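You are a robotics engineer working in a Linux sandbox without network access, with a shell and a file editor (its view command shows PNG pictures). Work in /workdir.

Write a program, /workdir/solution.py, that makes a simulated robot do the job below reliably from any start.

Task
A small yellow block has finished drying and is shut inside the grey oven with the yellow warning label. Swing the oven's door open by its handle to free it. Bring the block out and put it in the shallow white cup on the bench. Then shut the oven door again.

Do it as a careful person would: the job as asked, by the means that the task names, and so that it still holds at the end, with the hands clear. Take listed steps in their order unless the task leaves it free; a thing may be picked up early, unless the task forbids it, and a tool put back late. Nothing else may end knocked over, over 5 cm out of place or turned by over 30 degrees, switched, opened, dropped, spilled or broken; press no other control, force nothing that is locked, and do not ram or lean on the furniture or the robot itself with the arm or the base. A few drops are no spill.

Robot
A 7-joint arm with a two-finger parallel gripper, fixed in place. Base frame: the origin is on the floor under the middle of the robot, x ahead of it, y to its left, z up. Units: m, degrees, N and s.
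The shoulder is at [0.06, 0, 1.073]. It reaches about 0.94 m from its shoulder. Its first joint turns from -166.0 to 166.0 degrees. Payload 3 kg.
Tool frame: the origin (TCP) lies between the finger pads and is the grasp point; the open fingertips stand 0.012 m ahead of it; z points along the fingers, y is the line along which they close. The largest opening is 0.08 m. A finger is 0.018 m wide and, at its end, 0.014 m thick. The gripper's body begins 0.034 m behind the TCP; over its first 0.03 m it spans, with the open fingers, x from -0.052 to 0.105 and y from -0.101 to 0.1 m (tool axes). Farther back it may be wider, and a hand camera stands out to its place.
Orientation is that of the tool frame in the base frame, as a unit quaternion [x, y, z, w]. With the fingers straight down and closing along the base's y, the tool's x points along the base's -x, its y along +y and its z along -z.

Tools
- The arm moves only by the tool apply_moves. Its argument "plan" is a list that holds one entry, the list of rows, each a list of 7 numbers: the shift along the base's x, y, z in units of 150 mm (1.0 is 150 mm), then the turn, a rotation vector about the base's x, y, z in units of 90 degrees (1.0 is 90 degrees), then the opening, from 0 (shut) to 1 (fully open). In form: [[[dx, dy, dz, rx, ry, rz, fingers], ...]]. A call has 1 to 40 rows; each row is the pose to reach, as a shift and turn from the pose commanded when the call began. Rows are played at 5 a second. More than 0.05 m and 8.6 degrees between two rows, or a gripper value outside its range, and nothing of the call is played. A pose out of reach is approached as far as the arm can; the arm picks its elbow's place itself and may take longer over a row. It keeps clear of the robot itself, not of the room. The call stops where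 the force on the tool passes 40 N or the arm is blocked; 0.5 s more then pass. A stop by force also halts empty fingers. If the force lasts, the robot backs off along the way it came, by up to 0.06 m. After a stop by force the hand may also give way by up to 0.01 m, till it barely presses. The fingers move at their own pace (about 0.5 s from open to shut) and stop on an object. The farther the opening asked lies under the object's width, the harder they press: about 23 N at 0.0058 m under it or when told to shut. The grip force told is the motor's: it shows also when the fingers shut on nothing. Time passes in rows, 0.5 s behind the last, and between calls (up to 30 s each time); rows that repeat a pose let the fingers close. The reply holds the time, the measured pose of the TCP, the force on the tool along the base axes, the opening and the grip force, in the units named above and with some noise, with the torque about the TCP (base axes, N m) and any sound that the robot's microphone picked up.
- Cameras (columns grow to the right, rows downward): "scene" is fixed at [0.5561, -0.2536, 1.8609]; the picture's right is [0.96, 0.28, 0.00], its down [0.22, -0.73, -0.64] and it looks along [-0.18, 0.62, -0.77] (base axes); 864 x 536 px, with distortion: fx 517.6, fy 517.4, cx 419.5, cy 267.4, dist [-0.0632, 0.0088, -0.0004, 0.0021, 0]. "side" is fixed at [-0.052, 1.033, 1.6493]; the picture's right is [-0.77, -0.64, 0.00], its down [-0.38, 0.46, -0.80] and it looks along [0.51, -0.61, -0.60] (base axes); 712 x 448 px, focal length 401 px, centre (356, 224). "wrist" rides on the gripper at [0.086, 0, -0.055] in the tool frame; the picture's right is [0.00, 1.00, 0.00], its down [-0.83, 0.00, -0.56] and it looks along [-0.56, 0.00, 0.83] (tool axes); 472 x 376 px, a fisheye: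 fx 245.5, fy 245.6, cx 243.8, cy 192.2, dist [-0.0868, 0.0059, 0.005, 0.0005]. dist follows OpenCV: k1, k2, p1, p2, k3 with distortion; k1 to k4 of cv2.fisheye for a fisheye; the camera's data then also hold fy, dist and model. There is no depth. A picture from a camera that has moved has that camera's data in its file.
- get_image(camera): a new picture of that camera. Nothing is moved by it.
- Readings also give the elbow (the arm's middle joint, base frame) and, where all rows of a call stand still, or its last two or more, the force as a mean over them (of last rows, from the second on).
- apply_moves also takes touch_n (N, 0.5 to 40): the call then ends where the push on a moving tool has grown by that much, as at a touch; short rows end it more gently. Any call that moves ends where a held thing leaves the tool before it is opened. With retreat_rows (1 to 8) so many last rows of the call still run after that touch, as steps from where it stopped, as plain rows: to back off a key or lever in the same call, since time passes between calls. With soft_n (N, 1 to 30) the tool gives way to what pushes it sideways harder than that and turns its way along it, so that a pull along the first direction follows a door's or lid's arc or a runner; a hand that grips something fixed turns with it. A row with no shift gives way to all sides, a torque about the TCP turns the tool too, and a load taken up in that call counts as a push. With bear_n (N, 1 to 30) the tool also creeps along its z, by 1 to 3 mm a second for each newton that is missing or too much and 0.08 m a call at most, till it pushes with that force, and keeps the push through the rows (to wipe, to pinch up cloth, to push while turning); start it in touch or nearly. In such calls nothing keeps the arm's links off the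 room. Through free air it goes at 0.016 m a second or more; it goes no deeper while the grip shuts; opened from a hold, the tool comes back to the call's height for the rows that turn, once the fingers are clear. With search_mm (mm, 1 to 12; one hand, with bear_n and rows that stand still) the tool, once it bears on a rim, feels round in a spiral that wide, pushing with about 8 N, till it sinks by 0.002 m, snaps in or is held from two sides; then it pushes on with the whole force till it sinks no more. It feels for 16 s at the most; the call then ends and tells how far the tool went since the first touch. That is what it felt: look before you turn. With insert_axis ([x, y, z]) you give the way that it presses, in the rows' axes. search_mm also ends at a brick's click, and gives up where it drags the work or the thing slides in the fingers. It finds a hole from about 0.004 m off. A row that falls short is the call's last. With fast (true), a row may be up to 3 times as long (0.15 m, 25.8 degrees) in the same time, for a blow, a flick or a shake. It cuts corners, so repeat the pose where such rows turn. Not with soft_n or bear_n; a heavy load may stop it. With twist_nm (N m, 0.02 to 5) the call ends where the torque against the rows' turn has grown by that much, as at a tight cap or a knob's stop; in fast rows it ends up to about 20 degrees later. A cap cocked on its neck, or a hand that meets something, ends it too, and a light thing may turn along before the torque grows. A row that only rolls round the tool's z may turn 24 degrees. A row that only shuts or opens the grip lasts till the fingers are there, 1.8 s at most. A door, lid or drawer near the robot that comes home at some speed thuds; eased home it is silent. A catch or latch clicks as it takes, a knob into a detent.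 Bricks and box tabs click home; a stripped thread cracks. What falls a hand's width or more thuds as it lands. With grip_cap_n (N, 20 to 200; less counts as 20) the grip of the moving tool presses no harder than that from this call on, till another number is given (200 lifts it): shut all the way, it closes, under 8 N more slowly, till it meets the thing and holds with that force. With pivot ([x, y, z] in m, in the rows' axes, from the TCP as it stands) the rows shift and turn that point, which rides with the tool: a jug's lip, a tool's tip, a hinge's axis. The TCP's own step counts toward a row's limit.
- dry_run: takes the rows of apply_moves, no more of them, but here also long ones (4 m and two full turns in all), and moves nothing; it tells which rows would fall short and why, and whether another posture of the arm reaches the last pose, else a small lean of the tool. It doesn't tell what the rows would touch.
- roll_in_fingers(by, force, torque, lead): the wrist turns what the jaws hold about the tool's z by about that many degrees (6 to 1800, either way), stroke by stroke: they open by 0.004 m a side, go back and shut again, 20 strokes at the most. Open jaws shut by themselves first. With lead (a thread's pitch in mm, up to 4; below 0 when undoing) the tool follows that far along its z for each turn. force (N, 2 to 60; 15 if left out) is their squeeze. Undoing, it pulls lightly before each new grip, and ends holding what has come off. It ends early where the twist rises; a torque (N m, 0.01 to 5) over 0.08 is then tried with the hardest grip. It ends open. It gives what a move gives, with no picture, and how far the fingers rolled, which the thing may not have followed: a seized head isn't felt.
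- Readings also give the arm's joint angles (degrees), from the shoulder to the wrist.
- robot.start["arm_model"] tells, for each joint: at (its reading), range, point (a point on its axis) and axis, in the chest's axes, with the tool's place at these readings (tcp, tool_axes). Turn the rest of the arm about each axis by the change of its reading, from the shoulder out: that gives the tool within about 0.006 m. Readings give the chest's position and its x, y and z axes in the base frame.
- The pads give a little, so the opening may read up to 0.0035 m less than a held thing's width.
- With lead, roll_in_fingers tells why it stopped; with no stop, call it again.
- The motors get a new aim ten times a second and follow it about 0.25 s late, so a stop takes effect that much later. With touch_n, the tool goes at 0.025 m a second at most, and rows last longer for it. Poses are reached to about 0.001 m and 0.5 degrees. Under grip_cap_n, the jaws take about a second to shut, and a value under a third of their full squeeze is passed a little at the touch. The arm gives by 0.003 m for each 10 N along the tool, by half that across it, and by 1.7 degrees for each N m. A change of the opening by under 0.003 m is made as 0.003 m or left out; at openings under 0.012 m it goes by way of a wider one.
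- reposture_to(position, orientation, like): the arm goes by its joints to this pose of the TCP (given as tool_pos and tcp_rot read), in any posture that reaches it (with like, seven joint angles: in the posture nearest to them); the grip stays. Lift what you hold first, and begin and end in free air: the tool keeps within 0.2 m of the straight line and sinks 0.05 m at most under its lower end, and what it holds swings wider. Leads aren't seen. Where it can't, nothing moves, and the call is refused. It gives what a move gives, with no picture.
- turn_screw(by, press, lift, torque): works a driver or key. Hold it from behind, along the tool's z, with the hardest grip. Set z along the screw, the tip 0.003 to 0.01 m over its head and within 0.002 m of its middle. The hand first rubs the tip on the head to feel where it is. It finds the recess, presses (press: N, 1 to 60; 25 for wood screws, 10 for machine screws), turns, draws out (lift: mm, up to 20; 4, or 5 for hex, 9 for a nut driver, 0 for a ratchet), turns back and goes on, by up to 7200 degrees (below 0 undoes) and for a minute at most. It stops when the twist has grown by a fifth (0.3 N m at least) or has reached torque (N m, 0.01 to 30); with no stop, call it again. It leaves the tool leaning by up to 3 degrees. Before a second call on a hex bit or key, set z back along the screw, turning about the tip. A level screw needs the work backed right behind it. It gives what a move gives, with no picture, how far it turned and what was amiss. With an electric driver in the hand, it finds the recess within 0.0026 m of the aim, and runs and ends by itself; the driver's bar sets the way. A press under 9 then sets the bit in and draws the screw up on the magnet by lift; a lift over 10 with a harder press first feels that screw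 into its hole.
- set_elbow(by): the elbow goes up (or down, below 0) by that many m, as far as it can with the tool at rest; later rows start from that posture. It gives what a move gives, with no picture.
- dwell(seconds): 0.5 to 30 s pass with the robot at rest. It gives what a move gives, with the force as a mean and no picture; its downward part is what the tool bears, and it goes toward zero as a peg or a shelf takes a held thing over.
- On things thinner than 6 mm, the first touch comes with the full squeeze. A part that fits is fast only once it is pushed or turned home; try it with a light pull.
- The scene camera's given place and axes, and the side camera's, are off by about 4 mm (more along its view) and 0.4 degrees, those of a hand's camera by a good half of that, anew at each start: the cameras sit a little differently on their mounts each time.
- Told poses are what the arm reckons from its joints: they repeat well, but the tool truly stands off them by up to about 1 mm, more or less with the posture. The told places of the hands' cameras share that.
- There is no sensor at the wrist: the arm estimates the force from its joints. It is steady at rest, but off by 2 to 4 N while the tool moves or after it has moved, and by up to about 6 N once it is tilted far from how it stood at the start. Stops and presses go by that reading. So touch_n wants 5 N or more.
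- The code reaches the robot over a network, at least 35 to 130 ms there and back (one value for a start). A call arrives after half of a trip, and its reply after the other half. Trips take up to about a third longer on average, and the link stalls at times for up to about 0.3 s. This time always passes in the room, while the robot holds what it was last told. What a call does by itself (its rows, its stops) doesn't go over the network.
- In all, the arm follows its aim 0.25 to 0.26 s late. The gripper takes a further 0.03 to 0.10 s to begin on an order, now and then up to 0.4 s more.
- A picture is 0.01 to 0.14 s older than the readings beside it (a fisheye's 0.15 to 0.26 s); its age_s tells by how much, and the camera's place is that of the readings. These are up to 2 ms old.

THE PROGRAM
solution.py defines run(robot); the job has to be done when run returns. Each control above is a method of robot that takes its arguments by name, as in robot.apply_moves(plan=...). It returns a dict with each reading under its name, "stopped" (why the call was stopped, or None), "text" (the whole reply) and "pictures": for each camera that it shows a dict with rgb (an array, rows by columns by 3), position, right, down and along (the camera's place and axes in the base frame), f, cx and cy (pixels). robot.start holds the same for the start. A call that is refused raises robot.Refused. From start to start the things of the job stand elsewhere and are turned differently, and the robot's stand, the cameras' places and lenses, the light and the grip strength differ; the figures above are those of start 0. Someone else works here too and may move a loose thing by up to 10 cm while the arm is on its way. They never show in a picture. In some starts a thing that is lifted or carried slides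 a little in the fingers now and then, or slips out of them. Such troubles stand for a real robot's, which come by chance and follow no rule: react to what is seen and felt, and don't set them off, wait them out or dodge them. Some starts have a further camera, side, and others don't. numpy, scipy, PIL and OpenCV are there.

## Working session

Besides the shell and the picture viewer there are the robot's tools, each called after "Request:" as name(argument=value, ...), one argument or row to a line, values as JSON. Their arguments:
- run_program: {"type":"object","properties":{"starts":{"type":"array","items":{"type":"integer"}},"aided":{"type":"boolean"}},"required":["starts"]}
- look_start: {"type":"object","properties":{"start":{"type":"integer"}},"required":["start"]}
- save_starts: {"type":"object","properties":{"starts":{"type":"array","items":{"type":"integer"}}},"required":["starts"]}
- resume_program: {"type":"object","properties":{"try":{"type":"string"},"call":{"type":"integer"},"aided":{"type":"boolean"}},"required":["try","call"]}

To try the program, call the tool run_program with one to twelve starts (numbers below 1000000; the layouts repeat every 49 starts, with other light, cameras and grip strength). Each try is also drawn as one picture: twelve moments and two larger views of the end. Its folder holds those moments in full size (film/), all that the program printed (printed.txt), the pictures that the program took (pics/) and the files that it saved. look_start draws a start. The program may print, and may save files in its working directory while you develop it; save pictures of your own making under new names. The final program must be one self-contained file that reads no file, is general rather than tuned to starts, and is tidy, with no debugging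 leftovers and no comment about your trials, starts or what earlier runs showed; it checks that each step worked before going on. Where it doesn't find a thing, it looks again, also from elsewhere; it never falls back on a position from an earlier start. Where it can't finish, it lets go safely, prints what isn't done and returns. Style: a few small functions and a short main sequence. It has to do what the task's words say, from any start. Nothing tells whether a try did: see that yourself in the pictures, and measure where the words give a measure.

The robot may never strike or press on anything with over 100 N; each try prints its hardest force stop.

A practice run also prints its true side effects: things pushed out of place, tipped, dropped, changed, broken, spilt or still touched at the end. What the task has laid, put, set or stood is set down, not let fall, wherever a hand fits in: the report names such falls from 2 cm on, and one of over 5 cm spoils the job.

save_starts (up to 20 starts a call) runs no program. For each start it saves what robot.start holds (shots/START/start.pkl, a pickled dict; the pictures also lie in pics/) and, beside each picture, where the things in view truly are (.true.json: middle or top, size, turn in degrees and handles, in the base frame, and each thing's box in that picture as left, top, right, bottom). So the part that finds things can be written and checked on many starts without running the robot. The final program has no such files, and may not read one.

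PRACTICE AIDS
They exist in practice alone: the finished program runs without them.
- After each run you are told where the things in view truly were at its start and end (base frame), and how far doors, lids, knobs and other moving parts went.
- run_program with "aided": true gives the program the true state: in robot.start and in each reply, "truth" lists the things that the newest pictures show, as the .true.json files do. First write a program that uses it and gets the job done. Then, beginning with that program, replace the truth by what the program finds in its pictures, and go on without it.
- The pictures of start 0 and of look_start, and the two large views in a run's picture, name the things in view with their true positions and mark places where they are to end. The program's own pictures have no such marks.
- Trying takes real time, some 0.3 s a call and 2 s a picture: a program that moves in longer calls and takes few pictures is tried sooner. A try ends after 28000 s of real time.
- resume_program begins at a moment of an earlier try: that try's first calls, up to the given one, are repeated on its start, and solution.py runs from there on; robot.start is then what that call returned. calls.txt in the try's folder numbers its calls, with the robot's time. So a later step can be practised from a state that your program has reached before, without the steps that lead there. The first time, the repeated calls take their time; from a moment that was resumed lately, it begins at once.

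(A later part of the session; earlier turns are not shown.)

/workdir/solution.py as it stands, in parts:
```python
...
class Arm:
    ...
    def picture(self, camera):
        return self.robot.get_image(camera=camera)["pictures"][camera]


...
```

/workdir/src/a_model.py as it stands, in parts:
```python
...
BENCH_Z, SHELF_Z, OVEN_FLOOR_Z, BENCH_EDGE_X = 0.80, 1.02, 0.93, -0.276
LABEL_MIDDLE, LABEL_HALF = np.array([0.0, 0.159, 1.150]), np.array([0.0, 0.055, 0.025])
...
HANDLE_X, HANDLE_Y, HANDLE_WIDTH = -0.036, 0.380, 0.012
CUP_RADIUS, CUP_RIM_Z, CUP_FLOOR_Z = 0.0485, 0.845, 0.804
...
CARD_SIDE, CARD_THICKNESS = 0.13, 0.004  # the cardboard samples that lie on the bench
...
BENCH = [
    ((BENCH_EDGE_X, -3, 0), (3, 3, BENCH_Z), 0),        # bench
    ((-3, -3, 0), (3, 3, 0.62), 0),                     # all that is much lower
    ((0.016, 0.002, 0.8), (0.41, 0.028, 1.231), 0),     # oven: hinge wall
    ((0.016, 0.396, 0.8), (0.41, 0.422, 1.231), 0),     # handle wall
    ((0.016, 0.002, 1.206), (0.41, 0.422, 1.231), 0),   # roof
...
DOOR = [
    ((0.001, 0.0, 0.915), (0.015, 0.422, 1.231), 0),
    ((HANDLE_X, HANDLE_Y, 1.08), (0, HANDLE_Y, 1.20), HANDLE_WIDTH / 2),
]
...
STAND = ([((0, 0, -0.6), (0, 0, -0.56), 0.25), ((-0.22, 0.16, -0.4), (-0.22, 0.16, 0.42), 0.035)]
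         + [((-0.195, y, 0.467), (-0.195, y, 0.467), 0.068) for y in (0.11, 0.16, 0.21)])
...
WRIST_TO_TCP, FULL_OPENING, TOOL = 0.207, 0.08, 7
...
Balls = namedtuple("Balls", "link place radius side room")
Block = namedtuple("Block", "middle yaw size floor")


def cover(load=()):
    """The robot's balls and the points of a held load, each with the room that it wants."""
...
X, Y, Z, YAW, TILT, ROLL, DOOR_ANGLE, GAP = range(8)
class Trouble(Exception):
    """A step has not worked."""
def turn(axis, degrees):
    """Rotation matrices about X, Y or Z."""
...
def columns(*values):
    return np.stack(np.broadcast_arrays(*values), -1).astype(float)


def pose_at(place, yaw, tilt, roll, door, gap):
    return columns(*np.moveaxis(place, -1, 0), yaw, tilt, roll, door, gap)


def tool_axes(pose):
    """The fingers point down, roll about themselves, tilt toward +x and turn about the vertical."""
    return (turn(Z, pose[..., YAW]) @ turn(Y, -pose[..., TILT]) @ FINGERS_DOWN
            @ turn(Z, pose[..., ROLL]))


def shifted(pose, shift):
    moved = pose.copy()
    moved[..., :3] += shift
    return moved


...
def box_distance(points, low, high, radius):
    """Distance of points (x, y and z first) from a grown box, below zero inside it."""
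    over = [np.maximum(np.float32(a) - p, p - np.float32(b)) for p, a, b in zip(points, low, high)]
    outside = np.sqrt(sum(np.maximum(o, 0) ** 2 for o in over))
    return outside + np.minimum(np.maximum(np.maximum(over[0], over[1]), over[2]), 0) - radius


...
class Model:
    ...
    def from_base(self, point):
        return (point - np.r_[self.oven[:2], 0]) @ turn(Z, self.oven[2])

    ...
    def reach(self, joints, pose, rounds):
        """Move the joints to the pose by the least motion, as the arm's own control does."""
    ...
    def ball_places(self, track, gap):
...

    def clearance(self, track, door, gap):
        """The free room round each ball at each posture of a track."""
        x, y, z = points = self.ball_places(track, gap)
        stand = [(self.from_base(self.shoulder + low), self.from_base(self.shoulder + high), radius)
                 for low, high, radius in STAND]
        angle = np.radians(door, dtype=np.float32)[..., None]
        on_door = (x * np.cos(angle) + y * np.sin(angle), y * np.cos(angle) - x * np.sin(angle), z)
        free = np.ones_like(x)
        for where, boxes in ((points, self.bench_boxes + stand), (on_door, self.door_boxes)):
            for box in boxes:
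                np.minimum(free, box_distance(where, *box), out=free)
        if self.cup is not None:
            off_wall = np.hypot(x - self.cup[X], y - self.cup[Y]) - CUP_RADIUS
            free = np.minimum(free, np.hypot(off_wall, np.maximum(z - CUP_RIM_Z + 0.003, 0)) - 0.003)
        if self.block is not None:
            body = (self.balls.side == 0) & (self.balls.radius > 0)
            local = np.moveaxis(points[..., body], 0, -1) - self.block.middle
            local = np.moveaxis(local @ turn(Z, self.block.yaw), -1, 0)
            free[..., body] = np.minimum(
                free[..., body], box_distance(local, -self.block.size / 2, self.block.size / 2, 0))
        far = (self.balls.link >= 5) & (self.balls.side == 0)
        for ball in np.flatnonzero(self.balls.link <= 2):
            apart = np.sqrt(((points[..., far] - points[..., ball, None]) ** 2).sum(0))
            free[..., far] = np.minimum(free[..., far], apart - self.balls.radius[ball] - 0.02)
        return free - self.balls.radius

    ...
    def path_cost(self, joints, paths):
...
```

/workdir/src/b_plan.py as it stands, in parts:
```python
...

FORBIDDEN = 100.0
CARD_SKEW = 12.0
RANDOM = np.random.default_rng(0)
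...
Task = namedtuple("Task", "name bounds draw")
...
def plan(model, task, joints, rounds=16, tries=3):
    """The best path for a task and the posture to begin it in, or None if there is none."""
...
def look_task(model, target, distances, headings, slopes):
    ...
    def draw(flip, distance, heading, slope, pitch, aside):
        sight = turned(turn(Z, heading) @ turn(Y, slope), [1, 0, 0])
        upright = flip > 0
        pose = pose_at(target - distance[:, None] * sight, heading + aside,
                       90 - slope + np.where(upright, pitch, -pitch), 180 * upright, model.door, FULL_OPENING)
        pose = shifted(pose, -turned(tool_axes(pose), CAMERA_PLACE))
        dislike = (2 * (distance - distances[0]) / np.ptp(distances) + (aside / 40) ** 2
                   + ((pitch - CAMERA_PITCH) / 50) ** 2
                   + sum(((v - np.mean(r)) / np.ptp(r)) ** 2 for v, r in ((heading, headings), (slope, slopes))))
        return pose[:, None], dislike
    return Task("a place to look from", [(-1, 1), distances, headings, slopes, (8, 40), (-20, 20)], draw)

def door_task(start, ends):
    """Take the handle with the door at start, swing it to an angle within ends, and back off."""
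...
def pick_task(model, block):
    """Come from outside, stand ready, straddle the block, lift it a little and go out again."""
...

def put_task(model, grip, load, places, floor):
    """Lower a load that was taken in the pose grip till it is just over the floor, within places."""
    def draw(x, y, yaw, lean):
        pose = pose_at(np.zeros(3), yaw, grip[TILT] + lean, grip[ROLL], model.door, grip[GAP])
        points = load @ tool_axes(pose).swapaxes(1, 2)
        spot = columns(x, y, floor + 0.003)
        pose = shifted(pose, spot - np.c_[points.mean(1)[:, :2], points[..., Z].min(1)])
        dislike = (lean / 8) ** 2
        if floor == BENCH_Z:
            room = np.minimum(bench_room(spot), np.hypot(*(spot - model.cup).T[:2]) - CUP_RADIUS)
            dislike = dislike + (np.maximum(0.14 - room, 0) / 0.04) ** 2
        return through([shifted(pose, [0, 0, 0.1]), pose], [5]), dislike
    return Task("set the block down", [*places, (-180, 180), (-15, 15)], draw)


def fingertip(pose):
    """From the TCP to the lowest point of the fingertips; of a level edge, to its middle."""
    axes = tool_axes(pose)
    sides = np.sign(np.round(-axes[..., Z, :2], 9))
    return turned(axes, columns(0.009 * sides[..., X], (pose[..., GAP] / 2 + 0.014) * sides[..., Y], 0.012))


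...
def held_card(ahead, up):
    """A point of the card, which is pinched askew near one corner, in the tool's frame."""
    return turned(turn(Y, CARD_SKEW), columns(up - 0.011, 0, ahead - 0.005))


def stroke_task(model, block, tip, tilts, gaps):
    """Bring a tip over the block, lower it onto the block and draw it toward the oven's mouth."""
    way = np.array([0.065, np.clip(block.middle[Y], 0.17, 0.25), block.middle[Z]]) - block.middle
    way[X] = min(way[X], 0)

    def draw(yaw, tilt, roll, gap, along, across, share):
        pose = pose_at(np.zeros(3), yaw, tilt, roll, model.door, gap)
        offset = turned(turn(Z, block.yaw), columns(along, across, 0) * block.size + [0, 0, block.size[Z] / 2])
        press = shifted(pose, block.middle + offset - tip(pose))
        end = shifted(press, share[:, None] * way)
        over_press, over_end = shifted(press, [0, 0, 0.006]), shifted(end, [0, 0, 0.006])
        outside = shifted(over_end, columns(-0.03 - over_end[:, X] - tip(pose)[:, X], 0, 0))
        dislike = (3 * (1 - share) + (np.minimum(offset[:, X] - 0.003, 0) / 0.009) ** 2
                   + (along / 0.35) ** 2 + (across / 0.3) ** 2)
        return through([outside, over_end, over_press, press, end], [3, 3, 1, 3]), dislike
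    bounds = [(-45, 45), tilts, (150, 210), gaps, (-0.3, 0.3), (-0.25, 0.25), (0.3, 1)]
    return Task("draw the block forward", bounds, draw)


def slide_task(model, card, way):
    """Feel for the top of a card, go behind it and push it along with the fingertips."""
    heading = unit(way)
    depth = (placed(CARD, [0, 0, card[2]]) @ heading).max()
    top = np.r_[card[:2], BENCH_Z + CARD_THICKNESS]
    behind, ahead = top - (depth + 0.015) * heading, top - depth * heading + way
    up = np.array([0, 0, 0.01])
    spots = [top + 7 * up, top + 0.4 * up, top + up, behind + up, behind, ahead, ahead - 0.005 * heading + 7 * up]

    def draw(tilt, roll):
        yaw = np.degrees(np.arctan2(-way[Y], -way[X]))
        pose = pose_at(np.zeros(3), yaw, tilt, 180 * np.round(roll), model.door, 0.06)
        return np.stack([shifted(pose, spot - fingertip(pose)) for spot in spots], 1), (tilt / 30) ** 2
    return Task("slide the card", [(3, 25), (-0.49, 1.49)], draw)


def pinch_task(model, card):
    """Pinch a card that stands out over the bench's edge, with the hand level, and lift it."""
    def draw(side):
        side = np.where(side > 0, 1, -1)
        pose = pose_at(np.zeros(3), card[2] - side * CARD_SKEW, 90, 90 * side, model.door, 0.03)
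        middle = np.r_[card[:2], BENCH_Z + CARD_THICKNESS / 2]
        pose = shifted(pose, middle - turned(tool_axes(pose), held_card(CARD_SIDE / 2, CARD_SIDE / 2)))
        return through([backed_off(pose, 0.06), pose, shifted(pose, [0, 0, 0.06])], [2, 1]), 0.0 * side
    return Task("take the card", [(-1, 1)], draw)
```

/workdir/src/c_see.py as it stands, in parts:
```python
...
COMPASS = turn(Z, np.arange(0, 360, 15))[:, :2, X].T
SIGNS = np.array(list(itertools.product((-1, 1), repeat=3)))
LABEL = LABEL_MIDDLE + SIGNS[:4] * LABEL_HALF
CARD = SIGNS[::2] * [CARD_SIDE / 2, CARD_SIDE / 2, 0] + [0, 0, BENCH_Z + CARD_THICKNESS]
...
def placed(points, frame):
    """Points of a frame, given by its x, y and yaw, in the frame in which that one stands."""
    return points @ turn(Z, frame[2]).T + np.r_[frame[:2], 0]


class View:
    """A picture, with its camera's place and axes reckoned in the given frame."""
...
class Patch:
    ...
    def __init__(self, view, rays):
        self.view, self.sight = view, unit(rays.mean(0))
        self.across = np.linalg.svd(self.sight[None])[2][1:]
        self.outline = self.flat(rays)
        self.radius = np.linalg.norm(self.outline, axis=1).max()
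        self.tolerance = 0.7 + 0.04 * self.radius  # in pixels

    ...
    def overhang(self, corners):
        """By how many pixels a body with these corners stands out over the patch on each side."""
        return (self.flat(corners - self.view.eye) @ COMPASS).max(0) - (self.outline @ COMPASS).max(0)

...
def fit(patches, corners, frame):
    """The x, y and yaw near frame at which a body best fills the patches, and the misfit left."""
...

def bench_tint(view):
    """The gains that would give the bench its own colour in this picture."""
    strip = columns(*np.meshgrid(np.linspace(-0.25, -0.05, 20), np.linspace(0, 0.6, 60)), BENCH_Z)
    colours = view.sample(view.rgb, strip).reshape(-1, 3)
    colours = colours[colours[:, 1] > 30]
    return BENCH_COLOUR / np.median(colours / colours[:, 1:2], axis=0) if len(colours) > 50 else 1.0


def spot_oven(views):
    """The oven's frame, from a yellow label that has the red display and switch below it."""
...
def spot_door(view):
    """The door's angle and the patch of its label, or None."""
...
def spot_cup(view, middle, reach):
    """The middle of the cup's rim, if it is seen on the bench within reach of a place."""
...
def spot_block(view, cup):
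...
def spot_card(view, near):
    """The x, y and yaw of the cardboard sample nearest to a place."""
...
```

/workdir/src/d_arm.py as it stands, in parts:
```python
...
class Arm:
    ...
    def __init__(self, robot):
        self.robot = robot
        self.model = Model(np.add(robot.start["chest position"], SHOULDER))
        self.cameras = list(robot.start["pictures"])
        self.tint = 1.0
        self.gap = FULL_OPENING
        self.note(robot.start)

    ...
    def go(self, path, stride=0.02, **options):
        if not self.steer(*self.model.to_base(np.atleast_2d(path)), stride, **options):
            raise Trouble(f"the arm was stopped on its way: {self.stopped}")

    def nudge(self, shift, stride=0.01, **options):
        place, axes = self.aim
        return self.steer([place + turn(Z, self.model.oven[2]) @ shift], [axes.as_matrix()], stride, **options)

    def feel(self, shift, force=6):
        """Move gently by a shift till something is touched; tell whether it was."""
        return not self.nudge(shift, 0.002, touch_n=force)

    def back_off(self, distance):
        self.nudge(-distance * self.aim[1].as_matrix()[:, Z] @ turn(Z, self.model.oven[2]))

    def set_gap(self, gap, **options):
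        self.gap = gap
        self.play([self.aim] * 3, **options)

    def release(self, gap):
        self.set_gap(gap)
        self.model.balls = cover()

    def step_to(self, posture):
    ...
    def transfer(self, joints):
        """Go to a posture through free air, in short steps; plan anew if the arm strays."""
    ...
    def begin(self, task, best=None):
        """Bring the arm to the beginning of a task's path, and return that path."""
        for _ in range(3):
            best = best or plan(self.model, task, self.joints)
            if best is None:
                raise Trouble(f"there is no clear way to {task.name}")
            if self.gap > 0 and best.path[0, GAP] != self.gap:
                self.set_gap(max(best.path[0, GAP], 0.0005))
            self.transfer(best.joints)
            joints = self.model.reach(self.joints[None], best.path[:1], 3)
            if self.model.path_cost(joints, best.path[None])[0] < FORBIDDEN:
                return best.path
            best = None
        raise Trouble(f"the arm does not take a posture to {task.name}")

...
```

```bash
cd /workdir; cat > src/e_job.py <<'E'
# ---------------------------------------------------------------- finding things

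LOOKOUT_POSTURE = np.array([0, -40, 0, 115, 0, 80, -45])  # drawn in, with the camera facing outward
BENCH_SPOTS = [(-0.1, 0.5), (-0.15, 0.15), (0.05, 0.53), (-0.17, 0.85), (-0.17, -0.25)]
CARD_SPOT = np.array([-0.19, -0.32, BENCH_Z])


def look_down(arm, place, distance):
    return arm.look([*place[:2], BENCH_Z + 0.02], (distance, distance + 0.2), (-90, 90), (55, 90))


def look_into_oven(arm, place, distance):
    return arm.look([*place[:2], SHELF_Z + 0.015], (distance, distance + 0.3), (-35, 35), (15, 65))


def look_at_label(arm, heading):
    """The door's angle and the label's patch, seen from one side; None if it is not seen."""
    door = arm.model.door
    return spot_door(arm.look(placed(LABEL_MIDDLE, [0, 0, door]), (0.24, 0.4),
                              (door + heading - 20, door + heading + 20), (20, 55)))


def find_oven(arm):
    model = arm.model
    frame = spot_oven([View(picture, model.oven) for picture in arm.robot.start["pictures"].values()])
    for bearing in (0, 45, 90, -45, -90):
        if frame is None:
            arm.transfer(LOOKOUT_POSTURE + bearing * np.eye(7)[0])
            frame = spot_oven([arm.view(camera) for camera in arm.cameras])
    if frame is None:
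        raise Trouble("the oven's label is nowhere to be seen")
    model.oven, model.bench_boxes, model.door_boxes = frame, BENCH, DOOR
    sightings = filter(None, (look_at_label(arm, heading) for heading in (-32, 32, 0, -20, 20)))
    patches = [patch for _, patch in itertools.islice(sightings, 2)]
    better, misfit = fit(patches, LABEL, np.zeros(3)) if patches else (None, np.inf)
    if misfit > 1:
        raise Trouble("the oven's label cannot be made out from close by")
    model.oven = np.r_[placed(np.r_[better[:2], 0], frame)[:2], frame[2] + better[2]]


def find_door(arm):
    """Take the door's angle from its label, unless that agrees with where the hand left it open."""
    for heading in (-25, 0, 25):
        sighting = look_at_label(arm, heading)
        if sighting:
            if sighting[0] < 10 or abs(sighting[0] - arm.model.door) > 4:
                arm.model.door = max(sighting[0], 0.0)
            return
    raise Trouble("the door's label cannot be seen")


def find_cup(arm):
    for spot in BENCH_SPOTS:
        view = look_down(arm, spot, 0.36)
        cup = spot_cup(view, spot, 0.4)
        if cup is not None:
            arm.model.cup, arm.tint = cup, arm.tint * bench_tint(view, spot)
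            return
    raise Trouble("the cup is nowhere to be seen")


def find_block(arm):
    """Look closely where the block was last; failing that, search the oven and the bench for it."""
    model = arm.model
    searches = [(look_into_oven, (0.14, y), 0.3) for y in (0.21, 0.3)] + [(look_down, s, 0.36) for s in BENCH_SPOTS]
    for look, place, distance in [(None, None, None)] + searches:
        if look:
            model.block = spot_block(look(arm, place, distance), model.cup)
        if model.block is None:
            continue
        if model.block.floor == SHELF_Z:
            view = look_into_oven(arm, model.block.middle, 0.16)
        else:
            view = look_down(arm, model.block.middle, 0.22)
            cup = spot_cup(view, model.cup, 0.12)
            model.cup = model.cup if cup is None else cup
        model.block = spot_block(view, model.cup)
        if model.block:
            return model.block
    raise Trouble("the block is nowhere to be seen")


def find_card(arm, near):
    for distance in (0.26, 0.32, 0.4):
        card = spot_card(look_down(arm, near, distance), near)
        if card is not None:
            return card
    raise Trouble("no cardboard sample is to be seen")


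# ---------------------------------------------------------------- the door

def pull_handle(arm, ends):
    """Swing the door by its handle. The hand yields along the door to what it feels."""
    model = arm.model
    path = arm.begin(door_task(model.door, ends))
    try:
        arm.go(path[1])
        arm.go(path[2], touch_n=12)
        arm.set_gap(0, bearing=True)
        give = 0.0
        for poses in np.split(path[3:19], 8):
            if abs(arm.width - HANDLE_WIDTH) > 0.004:
                raise Trouble("the handle is not in the fingers")
            give += 0.0001 * arm.force @ turn(Z, model.door)[:, Y]
            arm.go(shifted(poses, give * turn(Z, poses[:, DOOR_ANGLE])[..., Y]), 0.012, bearing=True)
            model.door = poses[-1, DOOR_ANGLE]
        if model.door < 10:
            arm.feel([0.02, 0, 0], 8)
            model.door = 0.0
    finally:
        arm.set_gap(path[0, GAP])
        arm.back_off(0.07)


def swing_door(arm, ends, good):
    """Swing the door to an angle within ends, till it is seen to stand within the good range."""
    for _ in range(4):
        try:
            pull_handle(arm, ends)
        except Trouble as trouble:
            print("Trouble with the door:", trouble)
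        find_door(arm)
        if good[0] <= arm.model.door <= good[1]:
            return
    raise Trouble(f"the door stays at {arm.model.door:.0f} degrees")


def open_door(arm):
    swing_door(arm, (80, 105), (75, 115))


def shut_door(arm):
    swing_door(arm, (1.5, 1.5), (0, 1))


# ---------------------------------------------------------------- drawing the block within reach

def stroke(arm, task, best, press):
    """Draw the block forward; press(arm, poses) gives the stroke's poses at the right height."""
    path = arm.begin(task, best)
    try:
        arm.go(path[1:7], 0.012, touch_n=15)
        arm.go(press(arm, path[7:]), 0.008, bearing=True)
        arm.model.block = arm.model.block._replace(middle=arm.model.block.middle + path[-1, :3] - path[7, :3])
    finally:
        arm.nudge([0, 0, path[0, Z] - arm.place[Z]])
        arm.go(path[0])


def press_with_finger(arm, poses):
    arm.feel([0, 0, -0.012], 5)
    return shifted(poses, [0, 0, min(arm.place[Z] - poses[0, Z] - 0.001, 0.001)])


def press_with_card(_, poses):
    """The card turns in the fingers before any force is felt, so the hand sinks as it goes."""
    return shifted(poses, columns(0, 0, -0.003 - 0.04 * (poses[0, X] - poses[:, X])))


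def slide_card(arm, card, goal):
    """Push a card across the bench till its middle is at the x of goal, and tell how it lies then."""
    for _ in range(4):
        if abs(card[X] - goal) < 0.008:
            return card
        path = arm.begin(slide_task(arm.model, card, goal))
        try:
            arm.go(path[1])
            arm.feel([0, 0, -0.008], 5)
            sunk = shifted(path[4:6], [0, 0, arm.place[Z] - path[1, Z] + 0.0015])
            arm.go(np.r_[path[2:4], sunk], 0.008)
        finally:
            arm.nudge([0, 0, 0.07])
        card = find_card(arm, [goal, card[Y]])
    raise Trouble("the cardboard sample does not slide")


def rake_with_card(arm, card, task):
    """Take a card from the bench's edge, draw the block forward with it and lay it down again."""
    path = arm.begin(pinch_task(arm.model, card))
    arm.go(path[1:3], touch_n=12)
    arm.set_gap(0)
    try:
        if arm.width < CARD_THICKNESS / 2:
            raise Trouble("the cardboard sample is not in the fingers")
        arm.model.balls = cover(CARD_OUTLINE)
        arm.go(path[3], 0.01)
        lifted = arm.joints
        try:
            stroke(arm, task, None, press_with_card)
        finally:
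            arm.transfer(lifted)
            arm.go(shifted(path[[3, 2]], [0.004, 0, 0.0005]), 0.005)
    finally:
        arm.release(path[0, GAP])
        arm.back_off(0.06)


def rake(arm, block):
    """Reach a block beyond the fingers with a cardboard sample, which is then put back."""
    model = arm.model
    task = stroke_task(model, block, card_tip, (55, 76), (CARD_THICKNESS, CARD_THICKNESS))
    home = find_card(arm, CARD_SPOT)
    try:
        rake_with_card(arm, slide_card(arm, home, BENCH_EDGE_X + 0.027), task)
    finally:
        slide_card(arm, find_card(arm, home), home[X])


# ---------------------------------------------------------------- the block

def take_block(arm, block, task, best):
    model = arm.model
    path = arm.begin(task, best)
    grip = path[3].copy()
    try:
        arm.go(path[1])
        seen = spot_block(arm.view(), model.cup)
        if seen is None or np.linalg.norm(seen.middle - block.middle) > 0.015:
            raise Trouble("the block is not where it was")
        model.block = seen
        if model.can_follow(arm.joints, shifted(path[1:], seen.middle - block.middle)):
            path[1:] = shifted(path[1:], seen.middle - block.middle)
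        arm.go(path[1:4], touch_n=12)
        arm.set_gap(0)
        if np.abs(arm.width + 0.001 - block.size[:2]).min() > 0.004:
            arm.set_gap(grip[GAP])
            raise Trouble("the block is not squarely in the fingers")
        corners = block.middle + SIGNS * block.size / 2 @ turn(Z, block.yaw).T
        grip[GAP] = arm.width + 0.009
        arm.hold(Held(grip, (corners - grip[:3]) @ tool_axes(grip), block.size))
        arm.go(path[4], 0.005)
    finally:
        arm.go(path[0], 0.012)


def hover_over_cup(arm):
    """The path that lowers the held block into the cup, with the arm at its top; None if there is none."""
    model = arm.model
    for _ in range(4):
        task = put_task(model, arm.held, [(value, value) for value in model.cup[:2]], CUP_FLOOR_Z)
        best = plan(model, task, arm.joints, tries=2)
        if best is None:
            return None
        path, thought = arm.begin(task, best), model.cup
        cup = spot_cup(arm.view(), thought, 0.13)
        if cup is None:
            find_cup(arm)
            continue
        model.cup = cup
        if np.linalg.norm(cup - thought) < 0.02 and model.can_follow(arm.joints, shifted(path, cup - thought)):
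            return shifted(path, cup - thought)
    return None


def put_block(arm):
    """Set the block down in the cup or, if the grip does not suit that, on the bench for a new grip."""
    model, size = arm.model, arm.held.size
    path, floor = hover_over_cup(arm), CUP_FLOOR_Z
    if path is None:
        path, floor = arm.begin(put_task(model, arm.held, [(-0.2, -0.07), (0.1, 0.6)], BENCH_Z)), BENCH_Z
    try:
        arm.go(path[:-1], 0.01, touch_n=10)
        for _ in range(2):
            arm.feel([0, 0, path[-1, Z] - 0.007 - arm.place[Z]])
            if arm.place[Z] < path[-1, Z]:
                break
        if arm.place[Z] > path[-1, Z] + 0.012 and floor == CUP_FLOOR_Z:
            raise Trouble("the block does not go into the cup")
        arm.release(path[0, GAP])
        model.block = Block(np.r_[arm.place[:2], floor + size[Z] / 2], 0.0, size, floor)
    finally:
        arm.nudge([0, 0, path[0, Z] - arm.place[Z]])


def fetch_block(arm, block, strokes):
    """Take the block, or else draw it nearer: with a finger where that reaches, or with a card."""
    model = arm.model
    task = pick_task(model, block)
    best = plan(model, task, arm.joints, tries=2) if block.middle[X] < 0.13 or block.floor != SHELF_Z else None
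    if best:
        return take_block(arm, block, task, best)
    if block.floor != SHELF_Z:
        raise Trouble("the block lies out of reach")
    task = stroke_task(model, block, fingertip, (35, 75), (0.001, FULL_OPENING))
    vain = sum(np.linalg.norm(block.middle - earlier) < 0.012 for earlier in strokes)
    best = plan(model, task, arm.joints, rounds=24, tries=2) if vain < 2 else None
    strokes.append(block.middle)
    return stroke(arm, task, best, press_with_finger) if best else rake(arm, block)


def move_block(arm):
    """Do the next thing that the block's place calls for, till it is seen lying in the cup."""
    strokes, troubles = [], 0
    for _ in range(20):
        try:
            if arm.held and arm.width > 0.015:
                put_block(arm)
                continue
            arm.release(FULL_OPENING)
            block = find_block(arm)
            if block.floor == CUP_FLOOR_Z:
                return
            fetch_block(arm, block, strokes)
        except Trouble as trouble:
            print("Trouble with the block:", trouble)
            troubles += 1
            if troubles > 6:
                break
    raise Trouble("the block has not been seen in the cup")


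# ---------------------------------------------------------------- the job

def let_go(arm):
    """Set down a block that is still in the fingers."""
    try:
        if arm.held and arm.width > 0.015:
            put_block(arm)
    except (Trouble, arm.robot.Refused) as trouble:
        print("The block is still in the fingers:", trouble)


def run(robot):
    arm = Arm(robot)
    steps = [("find the oven", find_oven), ("find the cup", find_cup), ("open the door", open_door),
             ("put the block into the cup", move_block), ("shut the door", shut_door)]
    for number, (_, step) in enumerate(steps):
        try:
            step(arm)
        except (Trouble, robot.Refused) as trouble:
            let_go(arm)
            print(f"Not done: {', '.join(name for name, _ in steps[number:])} ({trouble}).")
            return
    print("The block lies in the cup and the oven is shut.")
E
python3 - <<'E'
def edit(f,*pairs):
    s=open(f).read()
    for a,b in pairs:
        assert a in s,(f,a)
        s=s.replace(a,b)
    open(f,'w').write(s)
s=open('src/b_plan.py').read()
a=s.index('def slide_task');b=s.index('def pinch_task')
s=s[:a]+'''def slide_task(model, card, goal):
    """Feel for the top of a card, go behind it and push it along x with the fingertips."""
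    forward = np.sign(goal - card[X])
    behind = card[X] - forward * (placed(CARD, [0, 0, card[2]])[:, X].max() + 0.015)
    ahead = goal - forward * CARD_SIDE / 2
    spots = columns([card[X]] * 3 + [behind] * 2 + [ahead] * 2, card[Y],
                    BENCH_Z + CARD_THICKNESS + np.array([0.07, 0.004, 0.01, 0.01, 0, 0, 0.07]))

    def draw(tilt, roll):
        pose = pose_at(np.zeros(3), 90 + 90 * forward, tilt, 180 * np.round(roll), model.door, 0.06)
        return np.stack([shifted(pose, spot - fingertip(pose)) for spot in spots], 1), (tilt / 30) ** 2
    return Task("slide the card", [(3, 25), (-0.49, 1.49)], draw)


'''+s[b:]
open('src/b_plan.py','w').write(s)
edit('src/b_plan.py',
('''def put_task(model, grip, load, places, floor):
    """Lower a load that was taken in the pose grip till it is just over the floor, within places."""
''','''def put_task(model, held, places, floor):
    """Lower the held block till it is just over a floor, within ranges of x and y."""
'''),
('grip[TILT] + lean, grip[ROLL], model.door, grip[GAP])','held.grip[TILT] + lean, held.grip[ROLL], model.door, held.grip[GAP])'),
('points = load @','points = held.corners @'),
('''        return pose[:, None], dislike
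''','''        line = target - np.linspace(0.05, distance, 16).T[..., None] * sight[:, None]
        hidden = np.maximum(0.02 - model.room(np.moveaxis(line, -1, 0), model.door).min(1), 0)
        return pose[:, None], dislike + (hidden > 0) * (FORBIDDEN + 1000 * hidden)
'''),
('''def stroke_task''','''CARD_OUTLINE = [held_card(*point) for point in itertools.product(np.linspace(0, CARD_SIDE, 5), repeat=2)
                if {0, CARD_SIDE} & set(point)]


def stroke_task'''),
('''FORBIDDEN = 100.0
''',''))
s=open('src/a_model.py').read()
a=s.index('    def clearance');b=s.index('        if self.cup is not None')
s=s[:a]+'''    def room(self, points, door):
        """The distance of points (x, y and z first) from the door and from all that is fixed."""
        x, y, z = points
        stand = [(self.from_base(self.shoulder + low), self.from_base(self.shoulder + high), radius)
                 for low, high, radius in STAND]
        angle = np.radians(door, dtype=np.float32)[..., None]
        on_door = (x * np.cos(angle) + y * np.sin(angle), y * np.cos(angle) - x * np.sin(angle), z)
        free = np.ones_like(x)
        for where, boxes in ((points, self.bench_boxes + stand), (on_door, self.door_boxes)):
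            for box in boxes:
                np.minimum(free, box_distance(where, *box), out=free)
        return free

    def clearance(self, track, door, gap):
        """The free room round each ball at each posture of a track."""
        x, y, z = points = self.ball_places(track, gap)
        free = self.room(points, door)
'''+s[b:]
s=s.rstrip('\n')+'''

    def can_follow(self, joints, path):
        return self.path_cost(self.reach(joints[None], path[:1], 4), path[None])[0] < FORBIDDEN


'''
open('src/a_model.py','w').write(s)
edit('src/a_model.py',('''Block = namedtuple("Block", "middle yaw size floor")
''','''Block = namedtuple("Block", "middle yaw size floor")
Held = namedtuple("Held", "grip corners size")  # the pose that took the block; its corners in the tool
FORBIDDEN = 100.0  # the least cost of what cannot be done
'''))
edit('src/d_arm.py',('''            joints = self.model.reach(self.joints[None], best.path[:1], 3)
            if self.model.path_cost(joints, best.path[None])[0] < FORBIDDEN:
''','''            if self.model.can_follow(self.joints, best.path):
'''),
('''    def release(self, gap):
        self.set_gap(gap)
        self.model.balls = cover()
''','''    def hold(self, held):
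        self.held, self.model.block, self.model.balls = held, None, cover(held.corners)

    def release(self, gap):
        if gap != self.gap:
            self.set_gap(gap)
        self.held, self.model.balls = None, cover()
'''),
('''        self.gap = FULL_OPENING
''','''        self.gap, self.held = FULL_OPENING, None
'''),
('self.set_gap(max(best.path[0, GAP], 0.0005))','self.set_gap(best.path[0, GAP])'))
edit('src/c_see.py',('''def bench_tint(view):
    """The gains that would give the bench its own colour in this picture."""
    strip = columns(*np.meshgrid(np.linspace(-0.25, -0.05, 20), np.linspace(0, 0.6, 60)), BENCH_Z)
''','''def bench_tint(view, spot):
    """The gains that would give the bench near a spot its own colour in this picture."""
    strip = columns(*np.meshgrid(np.linspace(-0.25, -0.05, 20), spot[Y] + np.linspace(-0.2, 0.2, 40)), BENCH_Z)
'''),
('(self.outline @ COMPASS).max(0)','self.extent'),
('''        self.radius = np.linalg.norm(self.outline, axis=1).max()
''','''        self.extent = (self.outline @ COMPASS).max(0)
        self.radius = self.extent.max()
'''))
E
cat > dev/spy2.py <<'E'

# ---- practice only
import pickle, time, traceback, sys
np.set_printoptions(precision=3, suppress=True, linewidth=200)
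_T = open('trace.txt', 'w')
def trace(*a): print(*a, file=_T, flush=True)
class Spy:
    def __init__(s, r):
        s.r = r; s.start = r.start; s.Refused = r.Refused; s.log = []; s.keep('start', {}, r.start); s.fmax = 0
    def keep(s, name, k, o):
        o = dict(o)
        if o.get('pictures'): o['pictures'] = {c: {a: b for a, b in p.items() if a != 'rgb'} for c, p in o['pictures'].items()}
        s.log.append((name, k, o, time.process_time()))
    def __getattr__(s, name):
        def f(**k):
            try: o = getattr(s.r, name)(**k)
            except s.Refused as e:
                trace('  REFUSED', len(s.log), name, str(e)[:200]); s.log.append((name, k, {'refused': str(e)}, time.process_time())); raise
            s.keep(name, k, o)
            if 'ft_force' in o: s.fmax = max(s.fmax, np.linalg.norm(o['ft_force']))
            if o.get('stopped'): trace('  STOP', len(s.log) - 1, name, k.get('touch_n'), o['stopped'][:110], o['ft_force'], o['gripper_width'])
            return o
        return f
def _wrap(name, show):
    g = globals(); f = g[name]
    def w(*a, **k):
        t = time.process_time()
        try: r = f(*a, **k)
        except Trouble as e: trace(len(SPY.log) - 1, name, 'TROUBLE', e); raise
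        trace(len(SPY.log) - 1, name, show(r, a), '%.1fs' % (time.process_time() - t)); return r
    g[name] = w
def _f(a):
    f = SPY.fmax; SPY.fmax = 0; return 'Fmax %.0f' % f
_wrap('plan', lambda r, a: (a[1].name, r and (round(r.cost, 1), r.numbers.round(3).tolist(), r.joints.round().astype(int).tolist())))
_wrap('spot_block', lambda r, a: r and (r.middle, round(r.yaw), r.size))
_wrap('spot_cup', lambda r, a: r)
_wrap('spot_card', lambda r, a: r)
_wrap('spot_door', lambda r, a: r and (round(r[0], 1), fit([r[1]], LABEL, [0, 0, r[0]]), 'believed %.1f' % ARM.model.door))
_wrap('find_oven', lambda r, a: a[0].model.oven)
for _n in ('pull_handle', 'stroke', 'take_block', 'put_block', 'slide_card', 'rake_with_card'): _wrap(_n, lambda r, a: (_f(a), a[0].width))
_run, _Arm = run, Arm
class Arm(_Arm):
    def __init__(s, r):
        global ARM
        ARM = s; super().__init__(r)
def run(robot):
    global SPY
    SPY = Spy(robot)
    try: globals().get('experiment', _run)(SPY)
    finally:
        pickle.dump(SPY.log, open('log.pkl', 'wb')); trace('cpu %.0f' % time.process_time(), 'calls', len(SPY.log))
E
cat src/*.py dev/spy2.py > solution.py; python3 -c "import ast;ast.parse(open('solution.py').read())"; wc -l src/*.py; python3 -m pyflakes solution.py 2>&1 | head
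```

```text
  296 src/a_model.py
  203 src/b_plan.py
  214 src/c_see.py
  123 src/d_arm.py
  335 src/e_job.py
 1171 total
python3.13: No module named pyflakes
```

Request:
run_program(
  starts=[8,2],
)

```text
start 8: the program ran to its end; ended at 351 s after 184 calls; force stops 0; side effects: none; picture: runs/020_start8/film.png
truly, at the start (base frame, m): drying oven door middle [0.619, -0.048, 1.073], turned to 0.0 degrees (shut 0.0, open 110.0); glue cup top [0.56, 0.231, 0.804], turned 0.0 degrees
truly, at the end (base frame, m): drying oven door middle [0.619, -0.048, 1.073], turned to -0.0 degrees (shut 0.0, open 110.0); glue block middle [0.56, 0.229, 0.816], turned -178.0 degrees; glue cup top [0.56, 0.231, 0.804], turned 0.0 degrees; small made-up carton front flap middle [0.844, -0.01, 1.554], turned to 100.0 degrees (shut 0.0, open 150.0); small made-up carton middle [0.918, -0.01, 1.47], turned -90.0 degrees
truly, parts that move: drying oven door turns from 0 (shut) to 110 (open) degrees: 0 at the start, 0 to 104.8 on the way, -0 at the end; small made-up carton front flap turns from 0 (shut) to 150 (open) degrees: 100 at the start, 100 to 100 on the way, 100 at the end; drying oven power switch turns from -12 (shut) to 12 (open) degrees: -12 at the start, -12 to -12 on the way, -12 at the end; small made-up carton right flap turns from 0 (shut) to 150 (open) degrees: 100 at the start, 100 to 100 on the way, 100 at the end; sample balance side door slides from 0 (shut) to 108 (open) mm: 0 at the start, 0 to 0 on the way, 0 at the end; sample balance tare button slides from 0 (shut) to 2 (open) mm: -0 at the start, -0 to -0 on the way, -0 at the end; sample clamp lever turns from 0 (shut) to 80 (open) degrees: 0 at the start,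 0 to 0 on the way, 0 at the end
Trouble with the block: the arm was stopped on its way: the held thing left the tool; the commanded pose is now the measured one
Not done: shut the door (the arm does not keep to its way).

start 2: the program crashed; ended at 314 s after 136 calls; force stops 0; side effects: none; picture: runs/020_start2/film.png
truly, at the start (base frame, m): drying oven door middle [0.769, 0.202, 1.073], turned to 0.0 degrees (shut 0.0, open 110.0); glue cup top [0.675, 0.452, 0.804], turned -148.0 degrees
truly, at the end (base frame, m): drying oven door middle [0.555, -0.057, 1.073], turned to 104.7 degrees (shut 0.0, open 110.0); glue cup top [0.675, 0.452, 0.804], turned -148.0 degrees; board sample middle [0.587, -0.331, 0.802], turned -90.0 degrees; pressure gauge needle middle [0.726, -0.315, 0.875], turned to -0.0 degrees (shut 0.0, open 270.0); pump button middle [0.744, -0.43, 0.895], slid to -0.0 (shut 0.0, open 0.003); gauge zero button middle [0.744, -0.49, 0.895], slid to -0.0 (shut 0.0, open 0.003); board sample middle [0.588, -0.53, 0.802], turned -90.0 degrees; board sample middle [0.588, -0.13, 0.802], turned -90.0 degrees; sample clamp ring middle [0.888, -0.43, 1.042], slid to 0.0 (shut 0.0, open 0.042); sample clamp lever middle [0.925, -0.43, 1.232], turned to 0.0 degrees (shut 0.0, open 80.0)
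truly, parts that move: drying oven door turns from 0 (shut) to 110 (open) degrees: 0 at the start, 0 to 104.7 on the way, 104.7 at the end; small made-up carton front flap turns from 0 (shut) to 150 (open) degrees: 100 at the start, 100 to 100 on the way, 100 at the end; drying oven power switch turns from -12 (shut) to 12 (open) degrees: -12 at the start, -12 to -12 on the way, -12 at the end; sample balance side door slides from 0 (shut) to 108 (open) mm: 0 at the start, 0 to 0 on the way, 0 at the end; sample balance tare button slides from 0 (shut) to 2 (open) mm: -0 at the start, -0 to -0 on the way, -0 at the end; sample clamp lever turns from 0 (shut) to 80 (open) degrees: 0 at the start, 0 to 0 on the way, 0 at the end; drying oven wall switch turns from -12 (shut) to 12 (open) degrees: 12 at the start, 12 to 12 on the way, 12 at the end; sample clamp ring slides from 0 (shut) to 42 (open) mm: 0 at the start, 0 to 0 on the way, 0 at the end
ne 1199, in w
    try: r = f(*a, **k)
             ~^^^^^^^^^
  File "solution.py", line 1010, in slide_card
    card = find_card(arm, [goal, card[Y]])
  File "solution.py", line 921, in find_card
    card = spot_card(look_down(arm, near, distance), near)
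  File "solution.py", line 1199, in w
    try: r = f(*a, **k)
             ~^^^^^^^^^
  File "solution.py", line 711, in spot_card
    return min(cards, key=lambda card: np.hypot(*(card - near)[:2]), default=None)
  File "solution.py", line 711, in <lambda>
    return min(cards, key=lambda card: np.hypot(*(card - near)[:2]), default=None)
                                                  ~~~~~^~~~~~
ValueError: operands could not be broadcast together with shapes (3,) (2,) 

During handling of the above exception, another exception occurred:

Traceback (most recent call last):
  File "solution.py", line 1220, in run
    try: globals().get('experiment', _run)(SPY)
         ~~~~~~~~~~~~~~~~~~~~~~~~~~~~~~~~~^^^^^
  File "solution.py", line 1166, in run
    step(arm)
    ~~~~^^^^^
  File "solution.py", line 1140, in move_block
    fetch_block(arm, block, strokes)
    ~~~~~~~~~~~^^^^^^^^^^^^^^^^^^^^^
  File "solution.py", line 1125, in fetch_block
    return stroke(arm, task, best, press_with_finger) if best else rake(arm, block)
                                                                   ~~~~^^^^^^^^^^^^
  File "solution.py", line 1043, in rake
    slide_card(arm, find_card(arm, home), home[X])
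    ~~~~~~~~~~^^^^^^^^^^^^^^^^^^^^^^^^^^^^^^^^^^^^
  File "solution.py", line 1199, in w
    try: r = f(*a, **k)
             ~^^^^^^^^^
  File "solution.py", line 1010, in slide_card
    card = find_card(arm, [goal, card[Y]])
  File "solution.py", line 921, in find_card
    card = spot_card(look_down(arm, near, distance), near)
  File "solution.py", line 1199, in w
    try: r = f(*a, **k)
             ~^^^^^^^^^
  File "solution.py", line 711, in spot_card
    return min(cards, key=lambda card: np.hypot(*(card - near)[:2]), default=None)
  File "solution.py", line 711, in <lambda>
    return min(cards, key=lambda card: np.hypot(*(card - near)[:2]), default=None)
                                                  ~~~~~^~~~~~
ValueError: operands could not be broadcast together with shapes (3,) (2,)
```

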